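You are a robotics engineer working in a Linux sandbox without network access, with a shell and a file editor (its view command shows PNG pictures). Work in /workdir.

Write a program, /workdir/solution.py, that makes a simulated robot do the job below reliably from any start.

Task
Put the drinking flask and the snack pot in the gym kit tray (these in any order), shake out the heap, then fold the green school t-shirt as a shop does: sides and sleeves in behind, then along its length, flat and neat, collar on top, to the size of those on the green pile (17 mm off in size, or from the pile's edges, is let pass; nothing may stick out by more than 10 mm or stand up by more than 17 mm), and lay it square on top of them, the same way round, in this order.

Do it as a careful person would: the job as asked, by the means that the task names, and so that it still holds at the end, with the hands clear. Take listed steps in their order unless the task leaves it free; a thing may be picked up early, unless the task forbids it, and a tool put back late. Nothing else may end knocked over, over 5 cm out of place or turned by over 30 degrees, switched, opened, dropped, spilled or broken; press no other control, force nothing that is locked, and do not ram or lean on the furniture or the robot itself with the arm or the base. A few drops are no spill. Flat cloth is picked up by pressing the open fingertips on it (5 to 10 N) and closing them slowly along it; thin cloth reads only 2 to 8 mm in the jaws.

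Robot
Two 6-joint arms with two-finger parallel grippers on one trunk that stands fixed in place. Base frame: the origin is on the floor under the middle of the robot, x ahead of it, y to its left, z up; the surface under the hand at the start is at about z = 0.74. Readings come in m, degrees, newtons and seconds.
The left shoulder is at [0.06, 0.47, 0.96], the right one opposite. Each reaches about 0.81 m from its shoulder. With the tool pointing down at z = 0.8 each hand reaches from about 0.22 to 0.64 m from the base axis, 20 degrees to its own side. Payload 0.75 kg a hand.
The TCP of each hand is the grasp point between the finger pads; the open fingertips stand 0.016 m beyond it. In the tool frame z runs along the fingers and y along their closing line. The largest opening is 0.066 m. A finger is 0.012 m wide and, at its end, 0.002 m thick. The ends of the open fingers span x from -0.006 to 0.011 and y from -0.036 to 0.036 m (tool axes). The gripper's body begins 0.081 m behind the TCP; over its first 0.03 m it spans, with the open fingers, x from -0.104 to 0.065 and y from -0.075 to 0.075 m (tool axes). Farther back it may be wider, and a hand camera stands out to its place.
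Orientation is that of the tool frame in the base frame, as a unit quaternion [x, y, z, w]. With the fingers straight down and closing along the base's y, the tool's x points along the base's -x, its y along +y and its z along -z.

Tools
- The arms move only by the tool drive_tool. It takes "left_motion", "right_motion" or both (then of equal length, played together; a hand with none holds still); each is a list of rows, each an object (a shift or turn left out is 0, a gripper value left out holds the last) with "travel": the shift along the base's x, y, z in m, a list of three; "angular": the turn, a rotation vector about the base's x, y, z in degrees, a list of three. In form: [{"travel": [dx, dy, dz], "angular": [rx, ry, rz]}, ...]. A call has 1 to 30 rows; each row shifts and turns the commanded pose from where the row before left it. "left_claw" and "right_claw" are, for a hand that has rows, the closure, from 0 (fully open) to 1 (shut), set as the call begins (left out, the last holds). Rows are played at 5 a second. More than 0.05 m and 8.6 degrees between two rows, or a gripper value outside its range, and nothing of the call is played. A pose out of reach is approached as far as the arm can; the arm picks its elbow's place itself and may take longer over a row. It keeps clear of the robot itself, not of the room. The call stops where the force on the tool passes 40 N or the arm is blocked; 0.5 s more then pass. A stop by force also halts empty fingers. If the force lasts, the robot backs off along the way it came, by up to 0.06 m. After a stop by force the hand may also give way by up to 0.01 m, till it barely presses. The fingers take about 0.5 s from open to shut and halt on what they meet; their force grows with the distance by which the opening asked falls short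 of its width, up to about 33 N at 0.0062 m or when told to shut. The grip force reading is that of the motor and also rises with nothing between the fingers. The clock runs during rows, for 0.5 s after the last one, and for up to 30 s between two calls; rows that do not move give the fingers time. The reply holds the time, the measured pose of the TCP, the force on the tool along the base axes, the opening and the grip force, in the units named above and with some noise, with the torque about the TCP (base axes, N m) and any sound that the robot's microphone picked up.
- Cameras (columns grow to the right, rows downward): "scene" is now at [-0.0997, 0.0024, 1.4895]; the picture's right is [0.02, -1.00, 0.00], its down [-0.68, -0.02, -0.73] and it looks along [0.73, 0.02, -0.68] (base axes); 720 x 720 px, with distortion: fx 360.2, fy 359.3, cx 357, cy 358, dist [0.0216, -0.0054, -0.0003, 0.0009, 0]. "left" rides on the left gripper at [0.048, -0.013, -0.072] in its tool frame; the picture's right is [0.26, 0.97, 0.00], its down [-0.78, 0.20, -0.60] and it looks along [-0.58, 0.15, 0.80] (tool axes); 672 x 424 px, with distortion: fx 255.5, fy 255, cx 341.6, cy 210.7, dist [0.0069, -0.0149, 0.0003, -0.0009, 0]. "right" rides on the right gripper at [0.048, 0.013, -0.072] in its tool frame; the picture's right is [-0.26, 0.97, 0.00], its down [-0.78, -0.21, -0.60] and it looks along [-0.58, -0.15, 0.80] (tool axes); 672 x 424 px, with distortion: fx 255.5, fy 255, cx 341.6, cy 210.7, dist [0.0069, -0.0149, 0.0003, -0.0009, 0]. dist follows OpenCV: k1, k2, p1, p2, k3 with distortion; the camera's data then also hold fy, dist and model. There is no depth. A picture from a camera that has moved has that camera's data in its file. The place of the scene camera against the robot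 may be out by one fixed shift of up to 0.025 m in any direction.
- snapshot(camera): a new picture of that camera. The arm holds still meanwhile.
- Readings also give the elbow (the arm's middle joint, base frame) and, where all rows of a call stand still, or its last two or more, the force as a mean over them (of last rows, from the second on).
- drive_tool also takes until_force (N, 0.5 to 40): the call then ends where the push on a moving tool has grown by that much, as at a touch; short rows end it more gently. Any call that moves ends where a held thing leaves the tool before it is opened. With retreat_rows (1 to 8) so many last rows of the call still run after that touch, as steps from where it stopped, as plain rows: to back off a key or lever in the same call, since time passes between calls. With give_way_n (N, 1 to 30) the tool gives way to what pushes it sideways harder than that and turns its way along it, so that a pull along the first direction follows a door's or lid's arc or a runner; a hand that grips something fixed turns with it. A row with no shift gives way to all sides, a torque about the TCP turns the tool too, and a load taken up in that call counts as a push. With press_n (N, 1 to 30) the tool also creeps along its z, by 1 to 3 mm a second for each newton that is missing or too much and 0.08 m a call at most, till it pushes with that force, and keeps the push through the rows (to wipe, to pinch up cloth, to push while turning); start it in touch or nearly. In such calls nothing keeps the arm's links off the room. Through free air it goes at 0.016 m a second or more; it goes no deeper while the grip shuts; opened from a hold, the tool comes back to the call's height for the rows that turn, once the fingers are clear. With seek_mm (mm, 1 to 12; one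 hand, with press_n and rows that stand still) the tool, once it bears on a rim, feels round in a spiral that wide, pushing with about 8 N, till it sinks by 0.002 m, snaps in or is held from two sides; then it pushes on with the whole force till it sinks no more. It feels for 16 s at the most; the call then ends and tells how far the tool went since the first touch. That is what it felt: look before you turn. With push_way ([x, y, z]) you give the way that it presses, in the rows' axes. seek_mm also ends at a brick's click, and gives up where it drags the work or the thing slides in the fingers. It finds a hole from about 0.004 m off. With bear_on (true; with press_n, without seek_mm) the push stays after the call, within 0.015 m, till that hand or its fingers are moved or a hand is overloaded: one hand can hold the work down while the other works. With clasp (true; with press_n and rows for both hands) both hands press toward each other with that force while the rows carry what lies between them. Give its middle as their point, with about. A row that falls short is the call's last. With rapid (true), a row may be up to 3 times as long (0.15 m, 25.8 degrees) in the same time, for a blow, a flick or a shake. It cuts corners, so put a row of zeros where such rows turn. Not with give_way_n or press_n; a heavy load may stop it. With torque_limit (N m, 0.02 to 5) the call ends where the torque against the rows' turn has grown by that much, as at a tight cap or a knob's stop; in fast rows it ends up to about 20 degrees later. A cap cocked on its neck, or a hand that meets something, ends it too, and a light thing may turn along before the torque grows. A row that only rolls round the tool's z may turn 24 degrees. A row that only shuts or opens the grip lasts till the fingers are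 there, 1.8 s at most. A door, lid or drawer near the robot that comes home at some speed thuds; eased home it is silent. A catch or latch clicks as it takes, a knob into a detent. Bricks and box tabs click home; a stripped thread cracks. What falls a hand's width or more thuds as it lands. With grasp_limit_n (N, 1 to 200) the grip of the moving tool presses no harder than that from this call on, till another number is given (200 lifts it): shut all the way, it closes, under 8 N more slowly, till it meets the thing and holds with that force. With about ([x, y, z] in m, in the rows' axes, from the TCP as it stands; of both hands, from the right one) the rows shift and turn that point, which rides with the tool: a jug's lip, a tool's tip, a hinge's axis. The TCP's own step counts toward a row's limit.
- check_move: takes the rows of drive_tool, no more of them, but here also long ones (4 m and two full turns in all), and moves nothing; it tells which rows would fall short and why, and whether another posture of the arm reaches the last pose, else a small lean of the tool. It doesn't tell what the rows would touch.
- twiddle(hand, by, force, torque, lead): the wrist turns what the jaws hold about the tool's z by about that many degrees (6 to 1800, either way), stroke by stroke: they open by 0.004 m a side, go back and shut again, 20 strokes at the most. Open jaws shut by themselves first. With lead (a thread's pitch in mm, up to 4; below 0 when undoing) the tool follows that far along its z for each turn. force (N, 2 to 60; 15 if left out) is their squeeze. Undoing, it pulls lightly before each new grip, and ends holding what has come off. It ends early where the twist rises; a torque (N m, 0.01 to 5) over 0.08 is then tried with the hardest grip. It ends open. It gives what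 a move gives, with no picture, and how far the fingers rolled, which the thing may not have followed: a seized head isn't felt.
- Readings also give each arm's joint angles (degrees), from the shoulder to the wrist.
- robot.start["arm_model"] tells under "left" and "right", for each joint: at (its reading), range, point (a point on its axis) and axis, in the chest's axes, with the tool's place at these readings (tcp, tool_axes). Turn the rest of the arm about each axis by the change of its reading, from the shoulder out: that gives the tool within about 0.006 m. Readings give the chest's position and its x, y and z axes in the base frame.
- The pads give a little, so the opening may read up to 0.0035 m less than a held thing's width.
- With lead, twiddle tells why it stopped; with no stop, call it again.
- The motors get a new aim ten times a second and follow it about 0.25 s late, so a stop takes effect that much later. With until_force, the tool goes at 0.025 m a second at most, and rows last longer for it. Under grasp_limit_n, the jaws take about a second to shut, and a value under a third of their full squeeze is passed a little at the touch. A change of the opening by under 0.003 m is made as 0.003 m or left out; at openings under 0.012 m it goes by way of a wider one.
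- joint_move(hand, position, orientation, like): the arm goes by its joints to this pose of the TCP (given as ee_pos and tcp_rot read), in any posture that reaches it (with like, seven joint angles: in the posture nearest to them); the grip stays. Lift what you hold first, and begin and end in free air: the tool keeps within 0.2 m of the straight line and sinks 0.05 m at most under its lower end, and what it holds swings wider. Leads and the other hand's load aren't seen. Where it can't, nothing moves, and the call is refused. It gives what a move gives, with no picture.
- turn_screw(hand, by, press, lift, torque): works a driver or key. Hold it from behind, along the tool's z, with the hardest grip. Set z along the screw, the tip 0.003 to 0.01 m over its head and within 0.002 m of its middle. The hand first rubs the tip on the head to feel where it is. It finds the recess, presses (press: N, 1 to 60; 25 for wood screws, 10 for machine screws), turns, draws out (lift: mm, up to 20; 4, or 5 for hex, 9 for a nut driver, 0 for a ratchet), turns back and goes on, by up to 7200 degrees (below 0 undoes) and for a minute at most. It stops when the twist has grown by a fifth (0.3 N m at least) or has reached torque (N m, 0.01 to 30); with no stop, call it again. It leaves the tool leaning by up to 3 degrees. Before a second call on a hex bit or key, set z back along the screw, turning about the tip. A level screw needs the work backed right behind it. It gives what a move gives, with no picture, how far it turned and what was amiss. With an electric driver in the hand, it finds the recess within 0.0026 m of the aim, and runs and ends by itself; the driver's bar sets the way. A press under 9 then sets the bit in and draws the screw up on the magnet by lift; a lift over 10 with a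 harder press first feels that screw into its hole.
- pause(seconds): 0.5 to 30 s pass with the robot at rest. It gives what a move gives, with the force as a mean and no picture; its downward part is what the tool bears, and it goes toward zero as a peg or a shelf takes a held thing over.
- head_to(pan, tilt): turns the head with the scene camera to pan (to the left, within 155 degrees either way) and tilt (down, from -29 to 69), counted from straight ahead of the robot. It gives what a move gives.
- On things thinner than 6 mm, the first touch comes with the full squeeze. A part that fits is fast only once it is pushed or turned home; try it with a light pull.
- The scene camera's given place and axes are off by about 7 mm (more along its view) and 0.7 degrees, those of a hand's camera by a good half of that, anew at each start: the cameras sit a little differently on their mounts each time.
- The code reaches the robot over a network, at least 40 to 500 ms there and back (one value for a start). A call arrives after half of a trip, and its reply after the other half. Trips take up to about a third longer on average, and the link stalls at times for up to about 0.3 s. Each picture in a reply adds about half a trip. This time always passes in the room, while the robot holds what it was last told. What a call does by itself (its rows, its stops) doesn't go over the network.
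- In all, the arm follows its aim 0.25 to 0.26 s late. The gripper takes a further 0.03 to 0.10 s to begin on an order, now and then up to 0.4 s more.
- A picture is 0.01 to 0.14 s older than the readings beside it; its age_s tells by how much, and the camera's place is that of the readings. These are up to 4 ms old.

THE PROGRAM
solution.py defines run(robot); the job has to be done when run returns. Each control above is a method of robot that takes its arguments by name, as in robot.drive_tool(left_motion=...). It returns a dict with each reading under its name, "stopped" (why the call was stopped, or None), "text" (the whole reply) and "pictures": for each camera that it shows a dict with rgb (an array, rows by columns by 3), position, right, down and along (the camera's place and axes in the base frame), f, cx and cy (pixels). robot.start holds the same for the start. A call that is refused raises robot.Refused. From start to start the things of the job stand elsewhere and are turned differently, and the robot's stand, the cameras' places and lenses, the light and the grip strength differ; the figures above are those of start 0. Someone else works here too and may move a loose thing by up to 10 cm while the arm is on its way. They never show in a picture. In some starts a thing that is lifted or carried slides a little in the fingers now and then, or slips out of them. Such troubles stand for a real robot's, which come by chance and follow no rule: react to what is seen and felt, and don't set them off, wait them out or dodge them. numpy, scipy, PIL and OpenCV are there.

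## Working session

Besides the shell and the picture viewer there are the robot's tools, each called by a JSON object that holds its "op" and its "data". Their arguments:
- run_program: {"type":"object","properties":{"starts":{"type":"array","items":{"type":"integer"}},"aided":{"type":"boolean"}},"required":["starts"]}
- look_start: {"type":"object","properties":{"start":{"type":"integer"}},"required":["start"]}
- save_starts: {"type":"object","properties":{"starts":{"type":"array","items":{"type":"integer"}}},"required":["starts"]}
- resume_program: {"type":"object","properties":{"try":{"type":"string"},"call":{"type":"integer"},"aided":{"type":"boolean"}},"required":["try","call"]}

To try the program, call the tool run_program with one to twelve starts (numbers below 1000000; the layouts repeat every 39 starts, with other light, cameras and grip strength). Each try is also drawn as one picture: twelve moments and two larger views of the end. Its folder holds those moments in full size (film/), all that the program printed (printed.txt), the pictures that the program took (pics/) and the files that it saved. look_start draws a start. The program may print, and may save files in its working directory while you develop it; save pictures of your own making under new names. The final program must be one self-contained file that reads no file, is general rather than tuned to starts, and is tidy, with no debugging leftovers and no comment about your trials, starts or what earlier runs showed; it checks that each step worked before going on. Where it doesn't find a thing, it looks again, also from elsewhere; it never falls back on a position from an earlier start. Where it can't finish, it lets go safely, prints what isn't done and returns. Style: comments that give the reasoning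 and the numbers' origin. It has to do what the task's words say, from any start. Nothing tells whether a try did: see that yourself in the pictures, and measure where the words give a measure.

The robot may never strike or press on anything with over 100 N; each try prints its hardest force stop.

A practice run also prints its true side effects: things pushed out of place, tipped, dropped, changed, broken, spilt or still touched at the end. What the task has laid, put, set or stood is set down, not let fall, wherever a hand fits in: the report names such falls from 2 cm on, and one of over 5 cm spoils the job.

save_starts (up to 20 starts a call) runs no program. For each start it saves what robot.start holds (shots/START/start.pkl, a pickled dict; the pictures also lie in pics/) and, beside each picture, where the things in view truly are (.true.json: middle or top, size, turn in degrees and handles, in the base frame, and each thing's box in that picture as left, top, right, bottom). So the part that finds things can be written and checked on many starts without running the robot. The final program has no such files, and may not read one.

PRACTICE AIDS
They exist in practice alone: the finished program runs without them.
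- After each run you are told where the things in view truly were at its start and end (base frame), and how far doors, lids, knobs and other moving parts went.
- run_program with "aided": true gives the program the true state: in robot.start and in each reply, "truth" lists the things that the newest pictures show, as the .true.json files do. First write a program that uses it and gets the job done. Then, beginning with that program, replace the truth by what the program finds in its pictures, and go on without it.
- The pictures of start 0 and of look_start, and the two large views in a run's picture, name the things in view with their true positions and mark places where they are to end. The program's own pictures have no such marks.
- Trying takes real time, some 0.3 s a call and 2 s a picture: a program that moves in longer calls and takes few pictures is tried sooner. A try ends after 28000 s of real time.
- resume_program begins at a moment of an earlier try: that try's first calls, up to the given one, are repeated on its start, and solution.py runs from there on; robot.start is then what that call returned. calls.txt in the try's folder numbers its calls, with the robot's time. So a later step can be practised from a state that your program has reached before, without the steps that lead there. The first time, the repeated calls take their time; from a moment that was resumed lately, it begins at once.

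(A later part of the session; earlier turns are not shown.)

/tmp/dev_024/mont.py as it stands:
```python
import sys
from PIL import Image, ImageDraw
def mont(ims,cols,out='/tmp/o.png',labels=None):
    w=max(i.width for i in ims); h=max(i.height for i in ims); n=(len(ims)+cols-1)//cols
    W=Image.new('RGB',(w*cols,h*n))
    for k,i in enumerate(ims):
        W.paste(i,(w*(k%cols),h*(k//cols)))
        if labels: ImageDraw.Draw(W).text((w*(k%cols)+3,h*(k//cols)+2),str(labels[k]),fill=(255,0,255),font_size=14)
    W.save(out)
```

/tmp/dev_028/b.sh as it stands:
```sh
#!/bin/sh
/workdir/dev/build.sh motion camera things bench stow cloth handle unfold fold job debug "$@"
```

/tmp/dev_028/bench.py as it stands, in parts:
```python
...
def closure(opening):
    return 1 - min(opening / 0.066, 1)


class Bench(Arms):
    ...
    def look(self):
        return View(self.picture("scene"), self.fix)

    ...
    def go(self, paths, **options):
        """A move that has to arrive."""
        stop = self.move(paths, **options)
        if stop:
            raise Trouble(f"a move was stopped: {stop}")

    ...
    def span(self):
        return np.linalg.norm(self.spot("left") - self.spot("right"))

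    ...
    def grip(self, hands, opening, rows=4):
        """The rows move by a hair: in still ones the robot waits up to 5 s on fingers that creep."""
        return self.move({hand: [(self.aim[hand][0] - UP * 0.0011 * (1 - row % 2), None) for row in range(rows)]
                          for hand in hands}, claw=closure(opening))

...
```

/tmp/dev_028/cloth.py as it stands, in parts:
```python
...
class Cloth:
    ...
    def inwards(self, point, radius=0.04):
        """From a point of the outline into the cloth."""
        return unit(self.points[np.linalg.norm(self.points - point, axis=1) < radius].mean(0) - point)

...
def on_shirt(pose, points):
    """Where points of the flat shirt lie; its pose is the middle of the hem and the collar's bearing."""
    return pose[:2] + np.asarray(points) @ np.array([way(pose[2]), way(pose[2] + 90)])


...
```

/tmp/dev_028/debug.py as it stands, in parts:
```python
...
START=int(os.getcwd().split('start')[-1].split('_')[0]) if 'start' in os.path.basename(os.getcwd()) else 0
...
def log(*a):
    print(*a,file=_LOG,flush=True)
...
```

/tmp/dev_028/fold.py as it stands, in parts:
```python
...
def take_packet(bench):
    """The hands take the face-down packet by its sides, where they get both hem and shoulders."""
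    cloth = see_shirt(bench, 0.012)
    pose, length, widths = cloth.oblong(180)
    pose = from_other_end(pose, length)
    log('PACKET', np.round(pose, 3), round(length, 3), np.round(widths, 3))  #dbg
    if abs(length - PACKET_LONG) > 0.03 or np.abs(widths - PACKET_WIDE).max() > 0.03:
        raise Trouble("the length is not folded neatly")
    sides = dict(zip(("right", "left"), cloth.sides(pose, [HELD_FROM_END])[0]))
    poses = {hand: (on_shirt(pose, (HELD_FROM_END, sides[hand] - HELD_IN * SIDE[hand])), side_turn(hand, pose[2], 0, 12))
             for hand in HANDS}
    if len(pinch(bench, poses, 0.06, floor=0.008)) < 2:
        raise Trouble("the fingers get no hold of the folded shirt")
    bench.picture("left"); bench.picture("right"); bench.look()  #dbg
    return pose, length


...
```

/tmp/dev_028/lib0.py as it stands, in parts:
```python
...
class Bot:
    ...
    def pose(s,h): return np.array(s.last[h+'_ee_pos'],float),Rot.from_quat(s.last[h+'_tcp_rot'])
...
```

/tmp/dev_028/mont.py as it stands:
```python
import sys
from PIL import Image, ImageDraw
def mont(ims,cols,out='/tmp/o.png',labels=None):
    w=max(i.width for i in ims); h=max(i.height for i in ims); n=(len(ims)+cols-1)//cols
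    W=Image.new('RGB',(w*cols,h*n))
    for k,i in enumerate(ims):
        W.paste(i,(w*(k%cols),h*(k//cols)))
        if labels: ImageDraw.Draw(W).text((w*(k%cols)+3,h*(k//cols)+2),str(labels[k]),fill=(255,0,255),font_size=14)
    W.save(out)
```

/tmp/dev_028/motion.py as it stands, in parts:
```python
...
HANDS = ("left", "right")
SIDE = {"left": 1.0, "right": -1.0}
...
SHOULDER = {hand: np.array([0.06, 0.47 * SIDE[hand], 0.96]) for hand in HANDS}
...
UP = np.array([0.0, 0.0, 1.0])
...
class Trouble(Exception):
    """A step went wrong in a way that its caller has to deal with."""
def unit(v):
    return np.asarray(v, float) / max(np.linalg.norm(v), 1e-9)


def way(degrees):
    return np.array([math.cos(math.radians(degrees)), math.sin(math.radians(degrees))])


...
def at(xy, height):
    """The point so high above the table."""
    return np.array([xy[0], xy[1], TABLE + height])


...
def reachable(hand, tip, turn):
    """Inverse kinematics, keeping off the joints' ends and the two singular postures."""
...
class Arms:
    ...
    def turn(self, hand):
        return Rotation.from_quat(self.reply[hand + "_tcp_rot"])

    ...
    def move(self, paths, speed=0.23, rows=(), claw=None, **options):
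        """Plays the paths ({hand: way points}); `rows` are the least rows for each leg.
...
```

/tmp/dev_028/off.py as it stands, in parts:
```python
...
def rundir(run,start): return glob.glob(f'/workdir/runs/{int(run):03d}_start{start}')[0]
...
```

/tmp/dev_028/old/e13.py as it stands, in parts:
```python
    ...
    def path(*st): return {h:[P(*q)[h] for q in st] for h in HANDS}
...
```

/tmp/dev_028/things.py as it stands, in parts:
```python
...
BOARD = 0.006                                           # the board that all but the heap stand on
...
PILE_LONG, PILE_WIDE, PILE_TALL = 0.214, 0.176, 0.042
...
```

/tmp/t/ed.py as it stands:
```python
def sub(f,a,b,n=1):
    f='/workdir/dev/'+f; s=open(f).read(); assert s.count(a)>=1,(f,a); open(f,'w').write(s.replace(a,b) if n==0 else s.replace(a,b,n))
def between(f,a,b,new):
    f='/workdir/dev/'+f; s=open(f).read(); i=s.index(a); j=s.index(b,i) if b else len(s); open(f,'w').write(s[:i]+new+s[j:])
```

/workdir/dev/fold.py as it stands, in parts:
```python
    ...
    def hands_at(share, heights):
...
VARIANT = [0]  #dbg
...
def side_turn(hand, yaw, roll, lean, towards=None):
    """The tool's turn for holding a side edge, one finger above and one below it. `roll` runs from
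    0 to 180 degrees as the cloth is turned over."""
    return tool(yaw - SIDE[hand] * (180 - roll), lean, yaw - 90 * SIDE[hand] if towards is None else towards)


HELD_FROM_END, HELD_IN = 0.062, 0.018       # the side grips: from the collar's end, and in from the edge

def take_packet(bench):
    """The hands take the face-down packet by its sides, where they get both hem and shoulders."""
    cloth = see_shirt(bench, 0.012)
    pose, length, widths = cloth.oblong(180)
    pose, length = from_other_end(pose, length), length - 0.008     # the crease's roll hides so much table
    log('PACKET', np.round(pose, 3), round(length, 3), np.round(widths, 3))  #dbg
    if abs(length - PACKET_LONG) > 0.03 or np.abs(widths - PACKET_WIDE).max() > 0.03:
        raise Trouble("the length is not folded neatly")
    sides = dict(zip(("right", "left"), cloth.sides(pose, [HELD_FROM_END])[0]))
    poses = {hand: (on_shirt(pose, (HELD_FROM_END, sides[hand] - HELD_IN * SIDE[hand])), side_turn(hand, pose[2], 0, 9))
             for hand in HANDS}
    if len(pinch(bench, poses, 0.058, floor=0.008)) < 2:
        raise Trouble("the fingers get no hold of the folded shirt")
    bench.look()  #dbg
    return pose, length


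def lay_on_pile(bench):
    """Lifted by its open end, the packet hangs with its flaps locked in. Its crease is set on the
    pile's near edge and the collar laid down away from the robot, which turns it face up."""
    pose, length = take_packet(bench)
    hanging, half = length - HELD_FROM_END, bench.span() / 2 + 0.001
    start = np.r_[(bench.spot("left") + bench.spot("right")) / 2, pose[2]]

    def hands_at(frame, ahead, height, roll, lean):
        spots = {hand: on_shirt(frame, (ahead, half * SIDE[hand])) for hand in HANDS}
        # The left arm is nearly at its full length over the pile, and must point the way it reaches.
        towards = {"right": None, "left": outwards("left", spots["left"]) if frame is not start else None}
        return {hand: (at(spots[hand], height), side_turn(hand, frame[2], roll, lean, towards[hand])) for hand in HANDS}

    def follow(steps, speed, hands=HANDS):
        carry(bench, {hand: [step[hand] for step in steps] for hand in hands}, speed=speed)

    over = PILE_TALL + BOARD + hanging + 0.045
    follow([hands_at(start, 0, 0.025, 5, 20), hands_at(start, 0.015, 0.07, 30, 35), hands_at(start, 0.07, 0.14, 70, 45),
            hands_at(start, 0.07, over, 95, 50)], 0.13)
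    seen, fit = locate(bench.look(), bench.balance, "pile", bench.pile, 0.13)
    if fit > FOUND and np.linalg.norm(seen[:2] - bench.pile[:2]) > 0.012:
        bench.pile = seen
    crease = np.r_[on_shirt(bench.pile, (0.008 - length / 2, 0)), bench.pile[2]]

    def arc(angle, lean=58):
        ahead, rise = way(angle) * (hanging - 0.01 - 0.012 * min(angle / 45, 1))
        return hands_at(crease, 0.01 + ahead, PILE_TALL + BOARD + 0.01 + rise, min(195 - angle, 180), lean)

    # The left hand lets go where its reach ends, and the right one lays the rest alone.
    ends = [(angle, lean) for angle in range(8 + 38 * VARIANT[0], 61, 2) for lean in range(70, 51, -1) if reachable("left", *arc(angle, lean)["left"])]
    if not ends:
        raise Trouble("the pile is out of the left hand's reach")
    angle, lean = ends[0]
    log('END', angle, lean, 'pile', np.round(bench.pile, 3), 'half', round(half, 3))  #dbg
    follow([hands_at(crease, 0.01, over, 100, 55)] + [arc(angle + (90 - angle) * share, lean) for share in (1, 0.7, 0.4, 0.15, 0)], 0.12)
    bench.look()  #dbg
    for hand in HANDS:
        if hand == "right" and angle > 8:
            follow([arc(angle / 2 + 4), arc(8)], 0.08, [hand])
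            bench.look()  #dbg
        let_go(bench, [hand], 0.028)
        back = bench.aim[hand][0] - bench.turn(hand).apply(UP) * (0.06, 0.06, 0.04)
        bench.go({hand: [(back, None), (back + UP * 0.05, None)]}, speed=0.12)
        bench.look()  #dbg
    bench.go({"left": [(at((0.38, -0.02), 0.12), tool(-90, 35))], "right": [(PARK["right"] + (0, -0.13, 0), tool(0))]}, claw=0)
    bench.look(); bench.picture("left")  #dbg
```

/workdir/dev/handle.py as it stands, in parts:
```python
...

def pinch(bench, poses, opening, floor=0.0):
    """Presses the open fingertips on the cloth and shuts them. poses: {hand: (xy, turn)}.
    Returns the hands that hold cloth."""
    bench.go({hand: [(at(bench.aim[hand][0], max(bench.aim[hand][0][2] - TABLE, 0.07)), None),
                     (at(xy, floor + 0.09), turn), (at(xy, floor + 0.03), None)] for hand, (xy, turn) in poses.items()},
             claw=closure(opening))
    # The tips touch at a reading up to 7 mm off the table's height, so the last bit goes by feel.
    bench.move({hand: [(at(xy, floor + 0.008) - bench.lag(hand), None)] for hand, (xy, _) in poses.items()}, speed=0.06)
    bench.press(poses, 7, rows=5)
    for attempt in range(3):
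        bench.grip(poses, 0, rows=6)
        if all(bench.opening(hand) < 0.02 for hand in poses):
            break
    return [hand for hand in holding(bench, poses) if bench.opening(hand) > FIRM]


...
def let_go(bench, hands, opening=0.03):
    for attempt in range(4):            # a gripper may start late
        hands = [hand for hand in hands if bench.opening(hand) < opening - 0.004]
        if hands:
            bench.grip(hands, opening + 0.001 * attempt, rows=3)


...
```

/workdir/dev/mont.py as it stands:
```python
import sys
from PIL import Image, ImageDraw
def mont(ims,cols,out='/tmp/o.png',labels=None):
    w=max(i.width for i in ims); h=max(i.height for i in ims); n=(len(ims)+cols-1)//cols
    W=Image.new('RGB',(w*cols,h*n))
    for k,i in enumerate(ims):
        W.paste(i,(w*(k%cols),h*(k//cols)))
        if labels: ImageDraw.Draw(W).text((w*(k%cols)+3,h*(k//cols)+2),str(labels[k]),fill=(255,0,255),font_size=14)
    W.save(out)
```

```bash
cd /workdir; cat > /tmp/t/zs.py <<'E'
"""zs.py RUN START from [cols]: zoomed scene pictures of the end game"""
import sys,re; sys.path.insert(0,'/workdir/dev')
from off import *
d=rundir(sys.argv[1],sys.argv[2]); ims=[];L=[]
for f in re.findall(r'pic (\d+_\w+.png)',open(d+'/log.txt').read()):
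    if int(f[:3])<int(sys.argv[3]): continue
    im=Image.open(d+'/pics/'+f)
    ims.append((im.crop((275,325,545,505)) if 'scene' in f else im.rotate(180).crop((200,110,500,310))).resize((660,440),Image.LANCZOS)); L.append(f[:5])
mont(ims,int(sys.argv[4]) if len(sys.argv)>4 else 3,'/tmp/o.png',L)
E
cut -c1-200 runs/032_start46/log.txt | sed 's/  */ /g' | tail -36; python3 /tmp/t/zs.py 032 46 133
```

```text
 pic 129_scene.png [[0.627, 0.03, 0.758], [0.615, -0.049, 0.756], [0.299, 0.048, 0.753], [0.299, -0.043, 0.758]] [0.21, 0.007, 0.742] open 0.54 top 0.764
STRIP [ 0.622 0. 178.852] 0.407 [0.184 0.192 0.194 0.19 0.188 0.188 0.186]
[ 16|179.4] pinch L [0.613 0.082 0.766] e=[-1 1 -4] l=26 F=[ 3 -3 3] w=50.0 R [ 0.608 -0.082 0.773] e=[-3 0 3] l=24 F=[2 1 3] w=50.0
[ 21|180.6] pinch L [0.612 0.082 0.747] e=[-3 2 -5] l=25 F=[-14 8 6] w=50.0 R [ 0.607 -0.083 0.75 ] e=[-6 -1 5] l=24 F=[-10 -7 7] w=50.0
[ 33|182.2] press L [0.615 0.079 0.746] e=[ 0 0 -6] l=26 F=[-14 8 10] w=50.0 R [ 0.61 -0.081 0.75 ] e=[-3 0 5] l=25 F=[-10 -7 11] w=50.0
[ 49|184.0] grip L [0.613 0.075 0.746] e=[-2 -5 6] l=26 F=[-14 8 9] w=3.4 R [ 0.61 -0.077 0.75 ] e=[-3 4 6] l=25 F=[-9 -6 8] w=5.4
[ 113|189.6] fold_length L [0.293 0.09 0.766] e=[2 3 6] l=34 F=[ 2 -1 3] w=3.1 R [ 0.287 -0.074 0.762] e=[ 0 -1 2] l=34 F=[2 1 3] w=4.8
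 pic 136_scene.png [[0.25, 0.063, 0.761], [0.255, -0.058, 0.761], [0.34, 0.059, 0.751], [0.337, -0.032, 0.755]] [0.251, 0.021, 0.742] open 0.29 top 0.78
[ 127|190.9] grip L [0.291 0.092 0.76 ] e=[0 5 1] l=33 F=[-3 4 5] w=16.3 R [ 0.286 -0.075 0.761] e=[-1 -2 2] l=34 F=[ 1 -1 4] w=15.6
[ 134|193.3] wipe_off L [0.336 0.193 0.863] e=[-4 3 -7] l=13 F=[ 0 -1 -6] w=16.3 R [ 0.332 -0.194 0.862] e=[-8 -4 -8] l=14 F=[-1 1 -6] w=15.6
 pic 139_scene.png [[0.248, 0.071, 0.747], [0.251, -0.062, 0.749], [0.34, 0.06, 0.751], [0.337, -0.032, 0.755]] [0.251, 0.021, 0.742] open 0.3 top 0.78
PACKET [ 0.232 0.013 -0.247] 0.225 [0.204 0.204 0.206 0.206 0.206 0.204 0.206]
[ 139|196.0] pinch L [0.295 0.1 0.784] e=[0 1 6] l=7 F=[-1 -2 4] w=57.8 R [ 0.293 -0.075 0.779] e=[-1 -4 1] l=8 F=[-1 -1 5] w=57.8
[ 143|197.2] pinch L [0.295 0.1 0.755] e=[1 1 5] l=7 F=[ 2 -2 4] w=57.8 R [ 0.293 -0.075 0.755] e=[-2 -7 0] l=8 F=[-4 -7 4] w=57.8
[ 155|198.8] press L [0.295 0.099 0.744] e=[ 1 1 -6] l=8 F=[-2 2 17] w=58.5 R [ 0.293 -0.073 0.743] e=[ -1 -5 -12] l=8 F=[-4 -8 11] w=58.5
[ 174|200.5] grip L [0.295 0.091 0.745] e=[ 0 -7 7] l=9 F=[-3 0 11] w=7.8 R [ 0.29 -0.062 0.745] e=[-4 6 8] l=9 F=[0 3 8] w=6.5
 pic 144_scene.png [[0.248, 0.074, 0.746], [0.252, -0.064, 0.751], [0.337, 0.058, 0.751], [0.33, -0.035, 0.751]] [0.253, 0.021, 0.742] open 0.27 top 0.783
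[ 214|204.4] lay_on_pile L [0.356 0.087 0.984] e=[ -7 -5 -12] l=50 F=[ 0 -4 -7] w=7.1 R [ 0.353 -0.058 0.986] e=[-10 5 -10] l=50 F=[ 2 7 -5] w=6.1
 pic 146_scene.png [[0.348, 0.05, 1.012], [0.351, -0.036, 1.017], [0.359, 0.053, 0.93], [0.362, -0.02, 0.924]] [0.301, 0.022, 0.97] open 0.1 top 1.023
 locate pile [ 0.37 -0.285 -0.039] q=0.63 err [-8. 11.]
END 46 59 pile [ 0.37 -0.285 -0.049] half 0.078
[ 275|210.4] lay_on_pile L [ 0.367 -0.208 0.889] e=[ -7 0 -10] l=59 F=[-8 13 2] w=7.1 R [ 0.368 -0.359 0.904] e=[-6 4 5] l=60 F=[-6 3 3] w=5.4
 pic 148_scene.png [[0.377, -0.235, 0.932], [0.398, -0.344, 0.927], [0.339, -0.25, 0.837], [0.341, -0.323, 0.836]] [0.341, -0.282, 0.91] open 0.18 top 0.94
[ 288|211.7] grip L [ 0.374 -0.205 0.888] e=[ 0 2 -10] l=59 F=[-3 6 2] w=28.2
[ 303|213.4] lay_on_pile L [ 0.354 -0.161 0.944] e=[ 1 0 -25] l=58 F=[ 7 -14 -3] w=28.2
 pic 151_scene.png [[0.45, -0.31, 0.801], [0.401, -0.346, 0.924], [0.357, -0.278, 0.797], [0.337, -0.341, 0.828]] [0.414, -0.294, 0.852] open 0.22 top 0.939
[ 325|215.5] lay_on_pile R [ 0.422 -0.363 0.823] e=[-3 0 4] l=59 F=[-6 1 3] w=5.4
 pic 153_scene.png [[0.452, -0.309, 0.797], [0.46, -0.359, 0.825], [0.358, -0.277, 0.798], [0.348, -0.353, 0.792]] [0.425, -0.314, 0.826] open 0.23 top 0.845
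[ 339|217.0] grip R [ 0.423 -0.363 0.822] e=[-2 0 4] l=59 F=[-5 1 4] w=27.5
[ 351|218.8] lay_on_pile R [ 0.42 -0.411 0.884] e=[-4 3 -5] l=59 F=[ 1 1 -7] w=27.5
 pic 156_scene.png [[0.452, -0.31, 0.798], [0.456, -0.424, 0.762], [0.358, -0.277, 0.798], [0.347, -0.353, 0.793]] [0.424, -0.314, 0.828] open 0.27 top 0.839
[ 361|221.2] lay_on_pile L [ 0.379 -0.02 0.856] e=[-1 0 -4] l=36 F=[-1 1 2] w=66.0 R [ 0.33 -0.552 0.962] e=[ 0 -2 2] l=1 F=[ 8 -4 1] w=65.6
 pic 158_scene.png [[0.452, -0.31, 0.798], [0.456, -0.423, 0.762], [0.358, -0.277, 0.798], [0.347, -0.353, 0.793]] [0.424, -0.314, 0.828] open 0.27 top 0.839
 pic 159_left.png
END shirt [0.351, -0.315, 0.8] [[0.257, -0.399, 0.801], [0.446, -0.438, 0.75], [0.476, -0.275, 0.796], [0.27, -0.21, 0.804]] 0.839
END pile [([0.378, -0.296, 0.777], -90.0), ([0.388, -0.293, 0.756], -93.0)]
```

View /tmp/o.png

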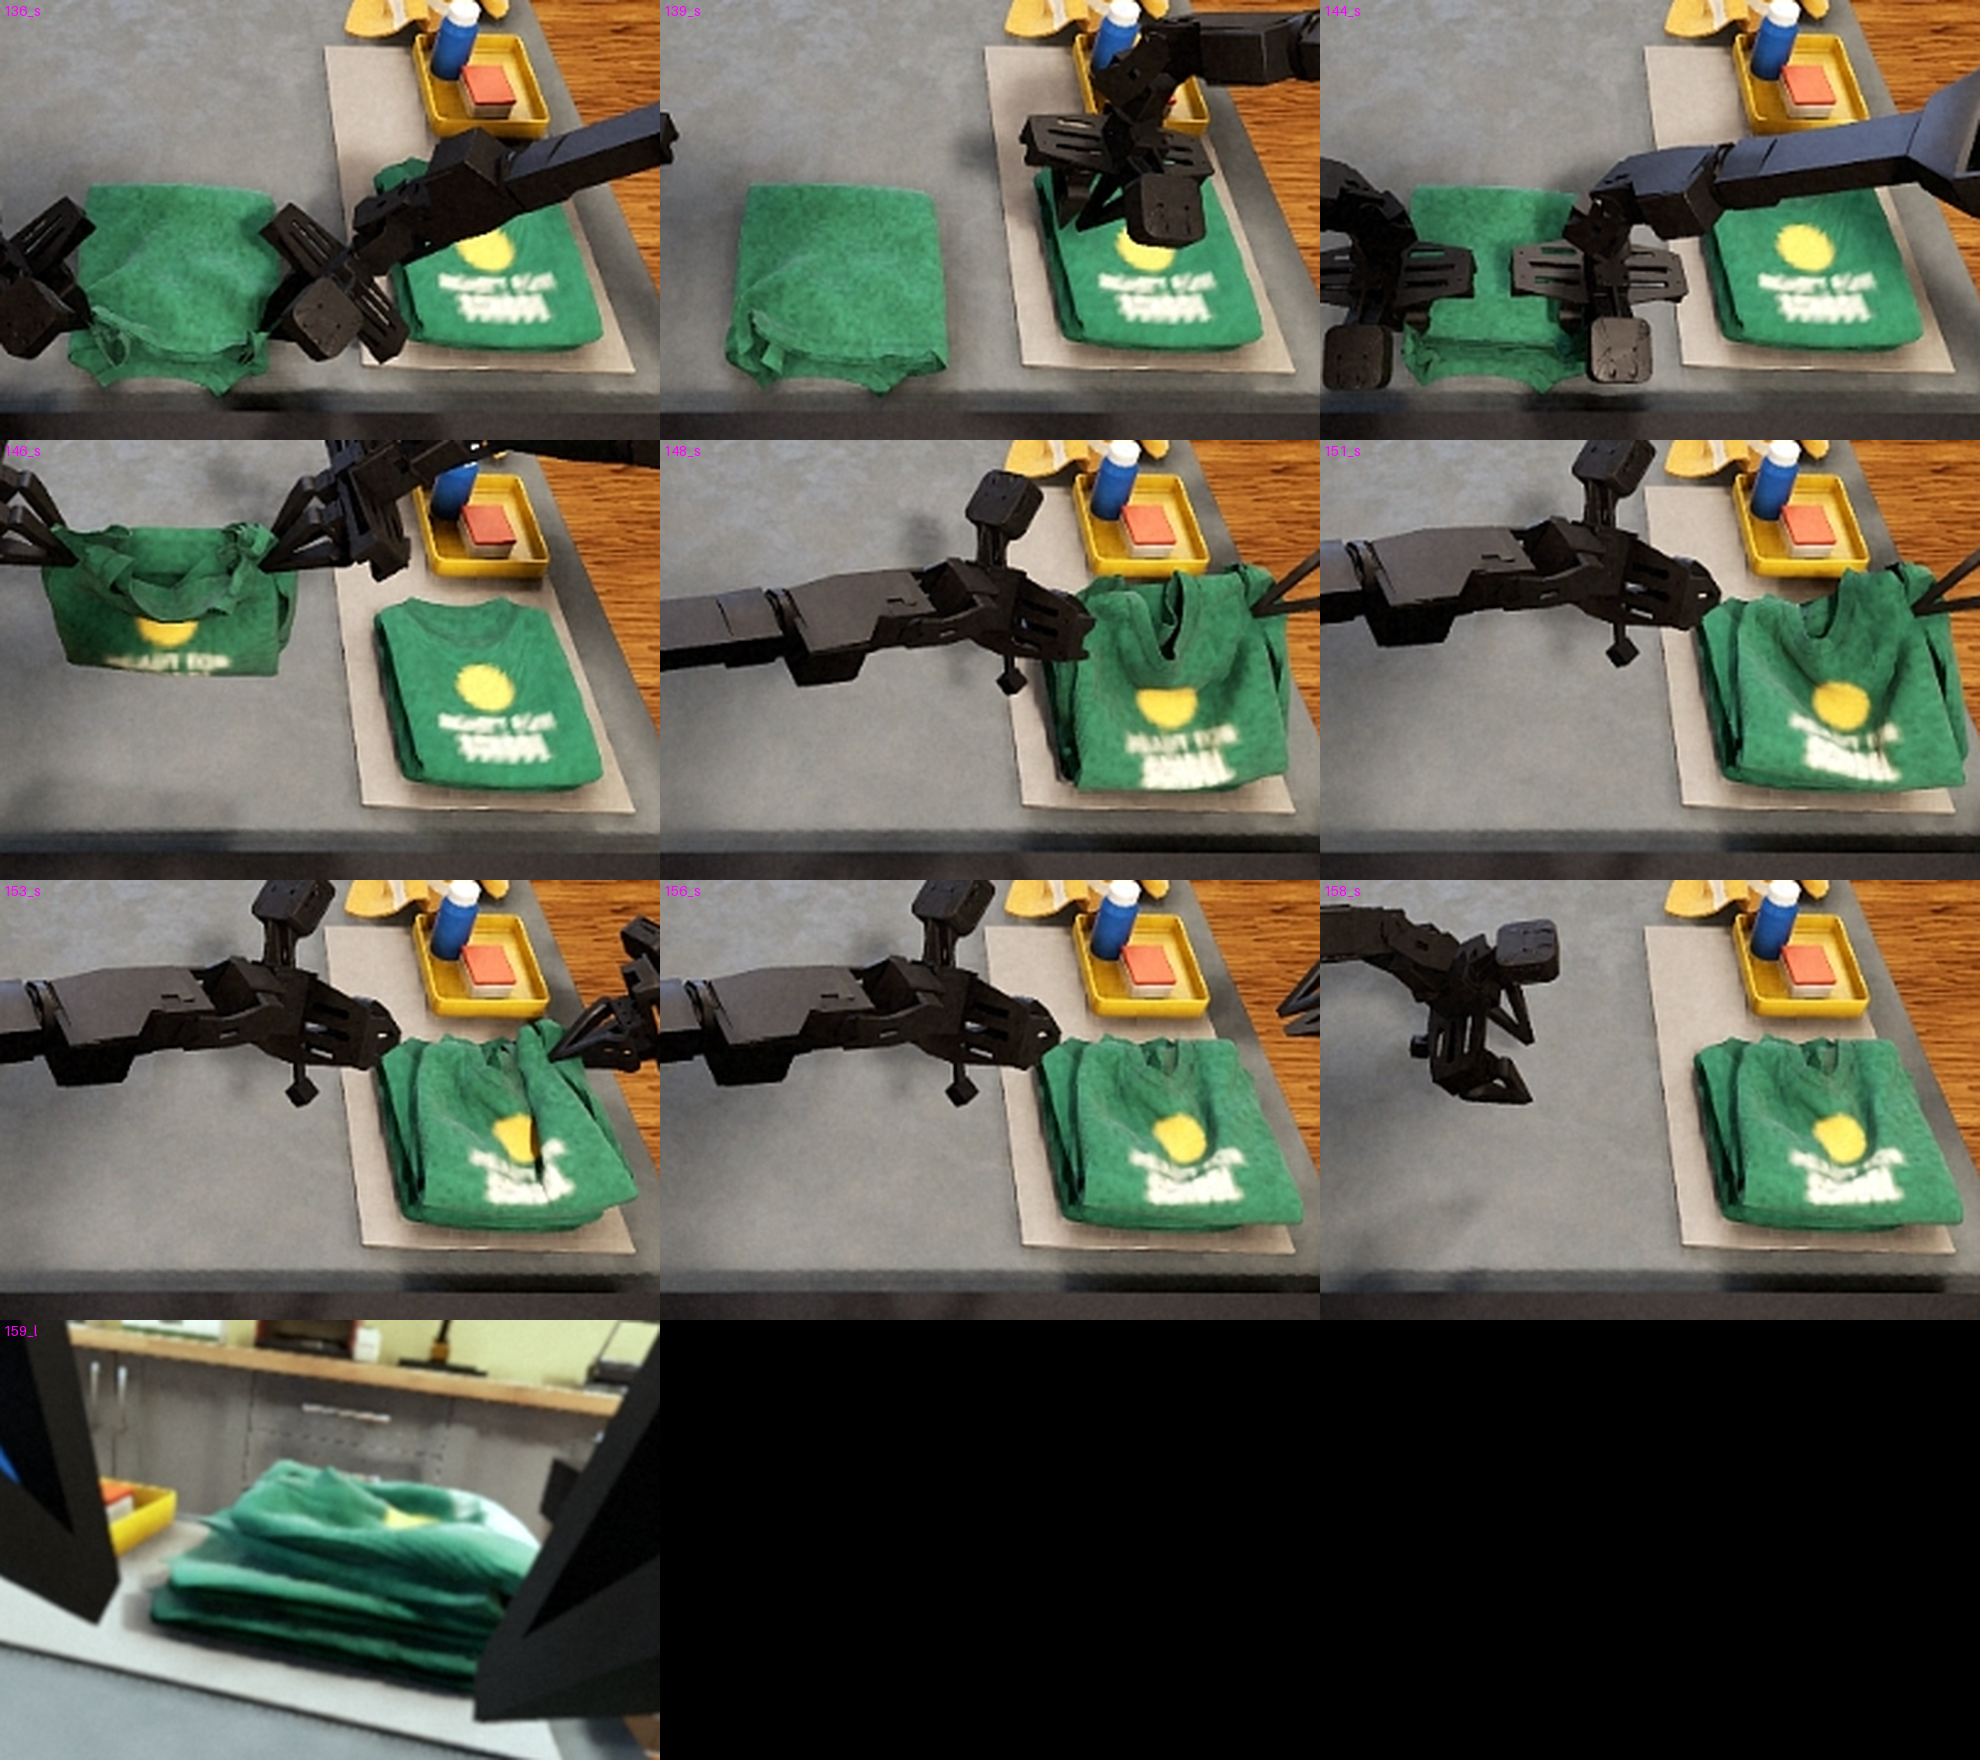

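```bash
cd /workdir; python3 - <<'E'
exec(open('/tmp/t/ed.py').read())
sub('handle.py','def pinch(bench, poses, opening, floor=0.0):','def pinch(bench, poses, opening, floor=0.0, inwards=None):')
sub('handle.py','''    for attempt in range(3):
        bench.grip(poses, 0, rows=6)''','''    for share in (0.7, 0.4, 0.1) if inwards else ():      # the hand follows, so the inner finger stands still
        bench.move({hand: [(bench.aim[hand][0] + np.r_[inwards[hand] * opening * 0.15, 0], None)] for hand in poses},
                   claw=closure(opening * share))
    for attempt in range(3):
        bench.grip(poses, 0, rows=4 if inwards else 6)''')
sub('fold.py','HELD_FROM_END, HELD_IN = 0.062, 0.018','HELD_FROM_END, HELD_IN = 0.062, 0.007')
sub('fold.py','0.058, floor=0.008)) < 2','0.044, 0.008, {hand: way(pose[2] - 90 * SIDE[hand]) for hand in HANDS})) < 2')
sub('fold.py','side_turn(hand, pose[2], 0, 9))','side_turn(hand, pose[2], 0, 12))')
sub('fold.py','bench.span() / 2 + 0.001','bench.span() / 2 + 0.011')
sub('fold.py','''    follow([hands_at(start, 0, 0.025, 5, 20), hands_at(start, 0.015, 0.07, 30, 35),''','''    follow([hands_at(start, 0, 0.025, 5, 25), hands_at(start, 0.015, 0.07, 30, 38),''')
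between('fold.py','    crease = np.r_[on_shirt(bench.pile, (0.008','    bench.go({"left": [(at((0.38, -0.02)','''    crease = np.r_[on_shirt(bench.pile, (0.008 - length / 2, 0)), bench.pile[2]]

    def arc(frame, angle, lean=58):
        ahead, rise = way(angle) * (hanging - 0.01 - 0.012 * min(angle / 45, 1))
        return hands_at(frame, 0.01 + ahead, PILE_TALL + BOARD + 0.01 + rise, min(195 - angle, 180), lean)

    # The packet is laid as far short as the left hand's reach demands, and drawn home by the right one.
    towards = np.r_[unit(SHOULDER["left"][:2] - bench.pile[:2]), 0]
    ways = [(crease + towards * short, lean) for short in np.arange(0.035 * VARIANT[0], 0.07, 0.002) for lean in range(70, 51, -1)
            if reachable("left", *arc(crease + towards * short, 8, lean)["left"])]
    if not ways:
        raise Trouble("the pile is out of the left hand's reach")
    short, lean = ways[0]
    log('END', np.round(short - crease, 3), lean, 'pile', np.round(bench.pile, 3), 'half', round(half, 3))  #dbg
    follow([hands_at(short, 0.01, over, 100, 55)] + [arc(short, angle, lean) for angle in (90, 65, 42, 22, 8)], 0.12)
    bench.look()  #dbg
    for hand in HANDS:
        if hand == "right":
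            follow([arc(crease, 8)], 0.04, [hand])
            bench.look()  #dbg
        let_go(bench, [hand], 0.028)
        back = bench.aim[hand][0] - bench.turn(hand).apply(UP) * (0.06, 0.06, 0.04)
        bench.go({hand: [(back, None), (back + UP * 0.05, None)]}, speed=0.12)
        bench.look()  #dbg
''')
E
dev/b.sh e1; python3 /tmp/t/d4.py 2>&1 | tail -8
```

```text
ok turn2
ok fold_length
ok pile
ok turn2
ok fold_length
ok pile
ok again
ok again
```

{"op": "resume_program", "data": {"try": "028_start46", "call": 101, "aided": true}}

```text
start 46: the program ran to its end; ended at 224 s after 33 calls; force stops 0; side effects: none; picture: runs/033_start46/film.png
truly, at the start (base frame, m): drinking flask middle [0.66, -0.222, 0.797], turned -91.0 degrees; gym tray top [0.615, -0.348, 0.75], turned -91.0 degrees; snack pot middle [0.572, -0.22, 0.762], turned -91.0 degrees; green school t-shirt middle [0.46, 0.163, 0.774], its own corners (two of the hem, then the upper outer ends) [[0.467, 0.207, 0.741], [0.487, 0.157, 0.742], [0.469, 0.047, 0.741], [0.402, 0.203, 0.741]], the middle of its top edge [0.459, 0.133, 0.796], 18% lying open; folded green t-shirt middle [0.378, -0.295, 0.777], turned -90.0 degrees; folded green t-shirt middle [0.388, -0.293, 0.756], turned -93.0 degrees; pile board middle [0.478, -0.293, 0.743], turned -91.0 degrees; gym kit tray middle [0.615, -0.348, 0.761], turned -91.0 degrees
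truly, at the end (base frame, m): drinking flask middle [0.649, -0.321, 0.801], turned -91.0 degrees; gym tray top [0.614, -0.348, 0.75], turned -91.0 degrees; snack pot middle [0.596, -0.353, 0.766], turned -88.0 degrees; green school t-shirt middle [0.326, -0.231, 0.793], its own corners (two of the hem, then the upper outer ends) [[0.458, -0.215, 0.811], [0.454, -0.34, 0.797], [0.349, -0.216, 0.807], [0.315, -0.281, 0.803]], the middle of its top edge [0.356, -0.158, 0.797], 31% lying open; folded green t-shirt middle [0.378, -0.296, 0.777], turned -90.0 degrees; folded green t-shirt middle [0.388, -0.293, 0.756], turned -93.0 degrees; pile board middle [0.478, -0.293, 0.743], turned -91.0 degrees; gym kit tray middle [0.614, -0.348, 0.761], turned -91.0 degrees
```

```bash
cd /workdir; cut -c1-200 runs/033_start46/log.txt | tail -60; python3 /tmp/t/zs.py 033 46 133
```

```text
VARIANT [1]
resume at 176.6 ['arm_model', 'chest axes', 'chest position', 'clock']
  pic 129_scene.png [[0.627, 0.03, 0.758], [0.615, -0.049, 0.756], [0.299, 0.048, 0.753], [0.299, -0.043, 0.758]] [0.21, 0.007, 0.742] open 0.54 top 0.764
STRIP [  0.622   0.    178.853] 0.407 [0.184 0.192 0.194 0.19  0.188 0.188 0.186]
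[  14|179.3] pinch        L [0.613 0.082 0.767] e=[-1  2 -3] l=26 F=[ 2 -2  3] w=50.0 R [ 0.608 -0.082  0.773] e=[-3  0  3] l=24 F=[2 1 3] w=50.0
[  19|180.6] pinch        L [0.612 0.083 0.747] e=[-2  3 -5] l=25 F=[-14   9   6] w=50.0 R [ 0.607 -0.082  0.75 ] e=[-6  0  6] l=24 F=[-4 -3  6] w=50.0
[  28|182.2] press        L [0.615 0.08  0.746] e=[ 1  1 -5] l=26 F=[-11   7   9] w=50.0 R [ 0.609 -0.081  0.75 ] e=[-4  1  5] l=25 F=[-6 -4 10] w=50.0
[  39|184.0] grip         L [0.613 0.075 0.746] e=[-2 -4  5] l=26 F=[-8  5  8] w=2.7 R [ 0.61  -0.077  0.75 ] e=[-3  5  6] l=25 F=[4 3 7] w=4.8
[  75|189.3] fold_length  L [0.293 0.09  0.766] e=[2 2 6] l=33 F=[ 2 -1  3] w=2.7 R [ 0.288 -0.073  0.762] e=[0 0 2] l=34 F=[2 1 4] w=2.7
  pic 136_scene.png [[0.256, 0.057, 0.757], [0.255, -0.062, 0.757], [0.34, 0.055, 0.751], [0.337, -0.036, 0.756]] [0.251, 0.015, 0.742] open 0.29 top 0.789
[  86|190.7] grip         L [0.292 0.091 0.762] e=[0 3 3] l=33 F=[0 2 5] w=15.6 R [ 0.287 -0.074  0.761] e=[-1 -1  2] l=34 F=[2 0 1] w=15.6
[  94|193.0] wipe_off     L [0.337 0.193 0.864] e=[-3  3 -6] l=13 F=[ 0 -1 -6] w=15.6 R [ 0.332 -0.195  0.862] e=[-8 -5 -8] l=14 F=[ 0  1 -6] w=15.6
  pic 139_scene.png [[0.254, 0.064, 0.749], [0.252, -0.064, 0.75], [0.34, 0.055, 0.751], [0.337, -0.037, 0.755]] [0.251, 0.015, 0.742] open 0.29 top 0.778
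PACKET [ 0.232  0.011 -0.253] 0.227 [0.202 0.204 0.206 0.206 0.206 0.204 0.2  ]
[  98|195.2] pinch        L [0.296 0.106 0.785] e=[1 0 7] l=10 F=[ 1 -3  4] w=43.9 R [ 0.294 -0.087  0.78 ] e=[ 0 -3  2] l=11 F=[0 1 4] w=43.9
[ 102|196.5] pinch        L [0.296 0.107 0.755] e=[2 0 6] l=10 F=[ 1 -2  5] w=43.9 R [ 0.293 -0.085  0.756] e=[-1 -4  2] l=11 F=[ 0 -1  4] w=43.9
[ 116|198.1] press        L [0.296 0.106 0.744] e=[ 2  0 -5] l=11 F=[-2  4 18] w=44.2 R [ 0.294 -0.084  0.745] e=[ 0 -3 -9] l=11 F=[-2 -4 14] w=44.2
[ 133|199.3] pinch        L [0.297 0.104 0.743] e=[4 5 5] l=11 F=[-8 14 19] w=32.0 R [ 0.295 -0.077  0.744] e=[ 2 -2  6] l=12 F=[-2 -6 10] w=31.3
[ 144|200.1] pinch        L [0.299 0.095 0.744] e=[5 2 6] l=11 F=[-5  9 14] w=16.7 R [ 0.296 -0.07   0.745] e=[ 2 -2  6] l=12 F=[-4 -9 12] w=17.0
[ 166|201.4] pinch        L [0.301 0.086 0.744] e=[8 0 6] l=11 F=[-5  9 16] w=7.8 R [ 0.297 -0.063  0.746] e=[ 3 -2  7] l=12 F=[-4 -9 13] w=5.1
[ 187|202.8] grip         L [0.301 0.086 0.744] e=[7 0 6] l=11 F=[-2  7 12] w=6.5 R [ 0.297 -0.063  0.746] e=[ 3 -2  7] l=12 F=[-3 -7 12] w=5.1
  pic 147_scene.png [[0.257, 0.067, 0.747], [0.257, -0.06, 0.751], [0.342, 0.052, 0.753], [0.338, -0.035, 0.755]] [0.254, 0.017, 0.742] open 0.26 top 0.776
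[ 248|206.7] lay_on_pile  L [0.367 0.096 0.981] e=[ -3  -1 -16] l=50 F=[ 0 -2 -7] w=5.8 R [ 0.363 -0.074  0.982] e=[ -5   0 -16] l=50 F=[ 1  4 -6] w=3.4
  pic 149_scene.png [[0.361, 0.063, 1.011], [0.331, -0.055, 1.002], [0.358, 0.067, 0.92], [0.324, 0.004, 0.879]] [0.343, 0.106, 0.936] open 0.17 top 1.014
  locate pile [ 0.371 -0.284 -1.078] q=0.61 err [-7. 12.]
END [-0.013  0.032  0.   ] 52 pile [ 0.37  -0.285 -0.049] half 0.086
[ 306|212.7] lay_on_pile  L [ 0.406 -0.166  0.808] e=[ -7   1 -12] l=52 F=[-8 12  4] w=5.4 R [ 0.406 -0.338  0.822] e=[-7  0  3] l=52 F=[-6  1  4] w=3.4
  pic 151_scene.png [[0.431, -0.178, 0.839], [0.437, -0.314, 0.83], [0.354, -0.214, 0.802], [0.315, -0.28, 0.812]] [0.363, -0.162, 0.806] open 0.27 top 0.845
[ 321|214.0] grip         L [ 0.412 -0.164  0.807] e=[ -1   3 -11] l=52 F=[-8 13  4] w=27.5
[ 336|215.8] lay_on_pile  L [ 0.389 -0.123  0.869] e=[ -1   3 -24] l=50 F=[  8 -15  -4] w=27.5
  pic 154_scene.png [[0.451, -0.189, 0.794], [0.441, -0.318, 0.824], [0.35, -0.215, 0.806], [0.313, -0.28, 0.81]] [0.358, -0.159, 0.801] open 0.28 top 0.837
[ 354|217.5] lay_on_pile  R [ 0.422 -0.368  0.819] e=[-4  3  0] l=58 F=[-8  3  3] w=3.4
  pic 156_scene.png [[0.46, -0.219, 0.809], [0.457, -0.347, 0.823], [0.351, -0.218, 0.809], [0.317, -0.284, 0.804]] [0.36, -0.162, 0.8] open 0.3 top 0.833
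[ 368|218.8] grip         R [ 0.423 -0.369  0.819] e=[-3  2  0] l=58 F=[-2  2  2] w=28.6
[ 378|220.6] lay_on_pile  R [ 0.421 -0.42   0.88 ] e=[ -4   2 -10] l=59 F=[ 1  0 -7] w=28.6
  pic 159_scene.png [[0.458, -0.215, 0.811], [0.454, -0.34, 0.797], [0.349, -0.216, 0.807], [0.315, -0.281, 0.803]] [0.356, -0.158, 0.797] open 0.31 top 0.831
[ 384|223.6] lay_on_pile  L [ 0.376 -0.017  0.837] e=[ -4   3 -23] l=34 F=[-2 -1 -7] w=66.0 R [ 0.328 -0.55   0.958] e=[-2  0 -2] l=1 F=[ 6 -2  0] w=66.0
  pic 161_scene.png [[0.458, -0.215, 0.811], [0.454, -0.34, 0.797], [0.349, -0.216, 0.807], [0.315, -0.281, 0.803]] [0.356, -0.158, 0.797] open 0.31 top 0.831
  pic 162_left.png
END shirt [0.326, -0.231, 0.793] [[0.221, -0.272, 0.785], [0.44, -0.383, 0.791], [0.46, -0.193, 0.785], [0.271, -0.133, 0.756]] 0.831
END pile [([0.378, -0.296, 0.777], -90.0), ([0.388, -0.293, 0.756], -93.0)]
```

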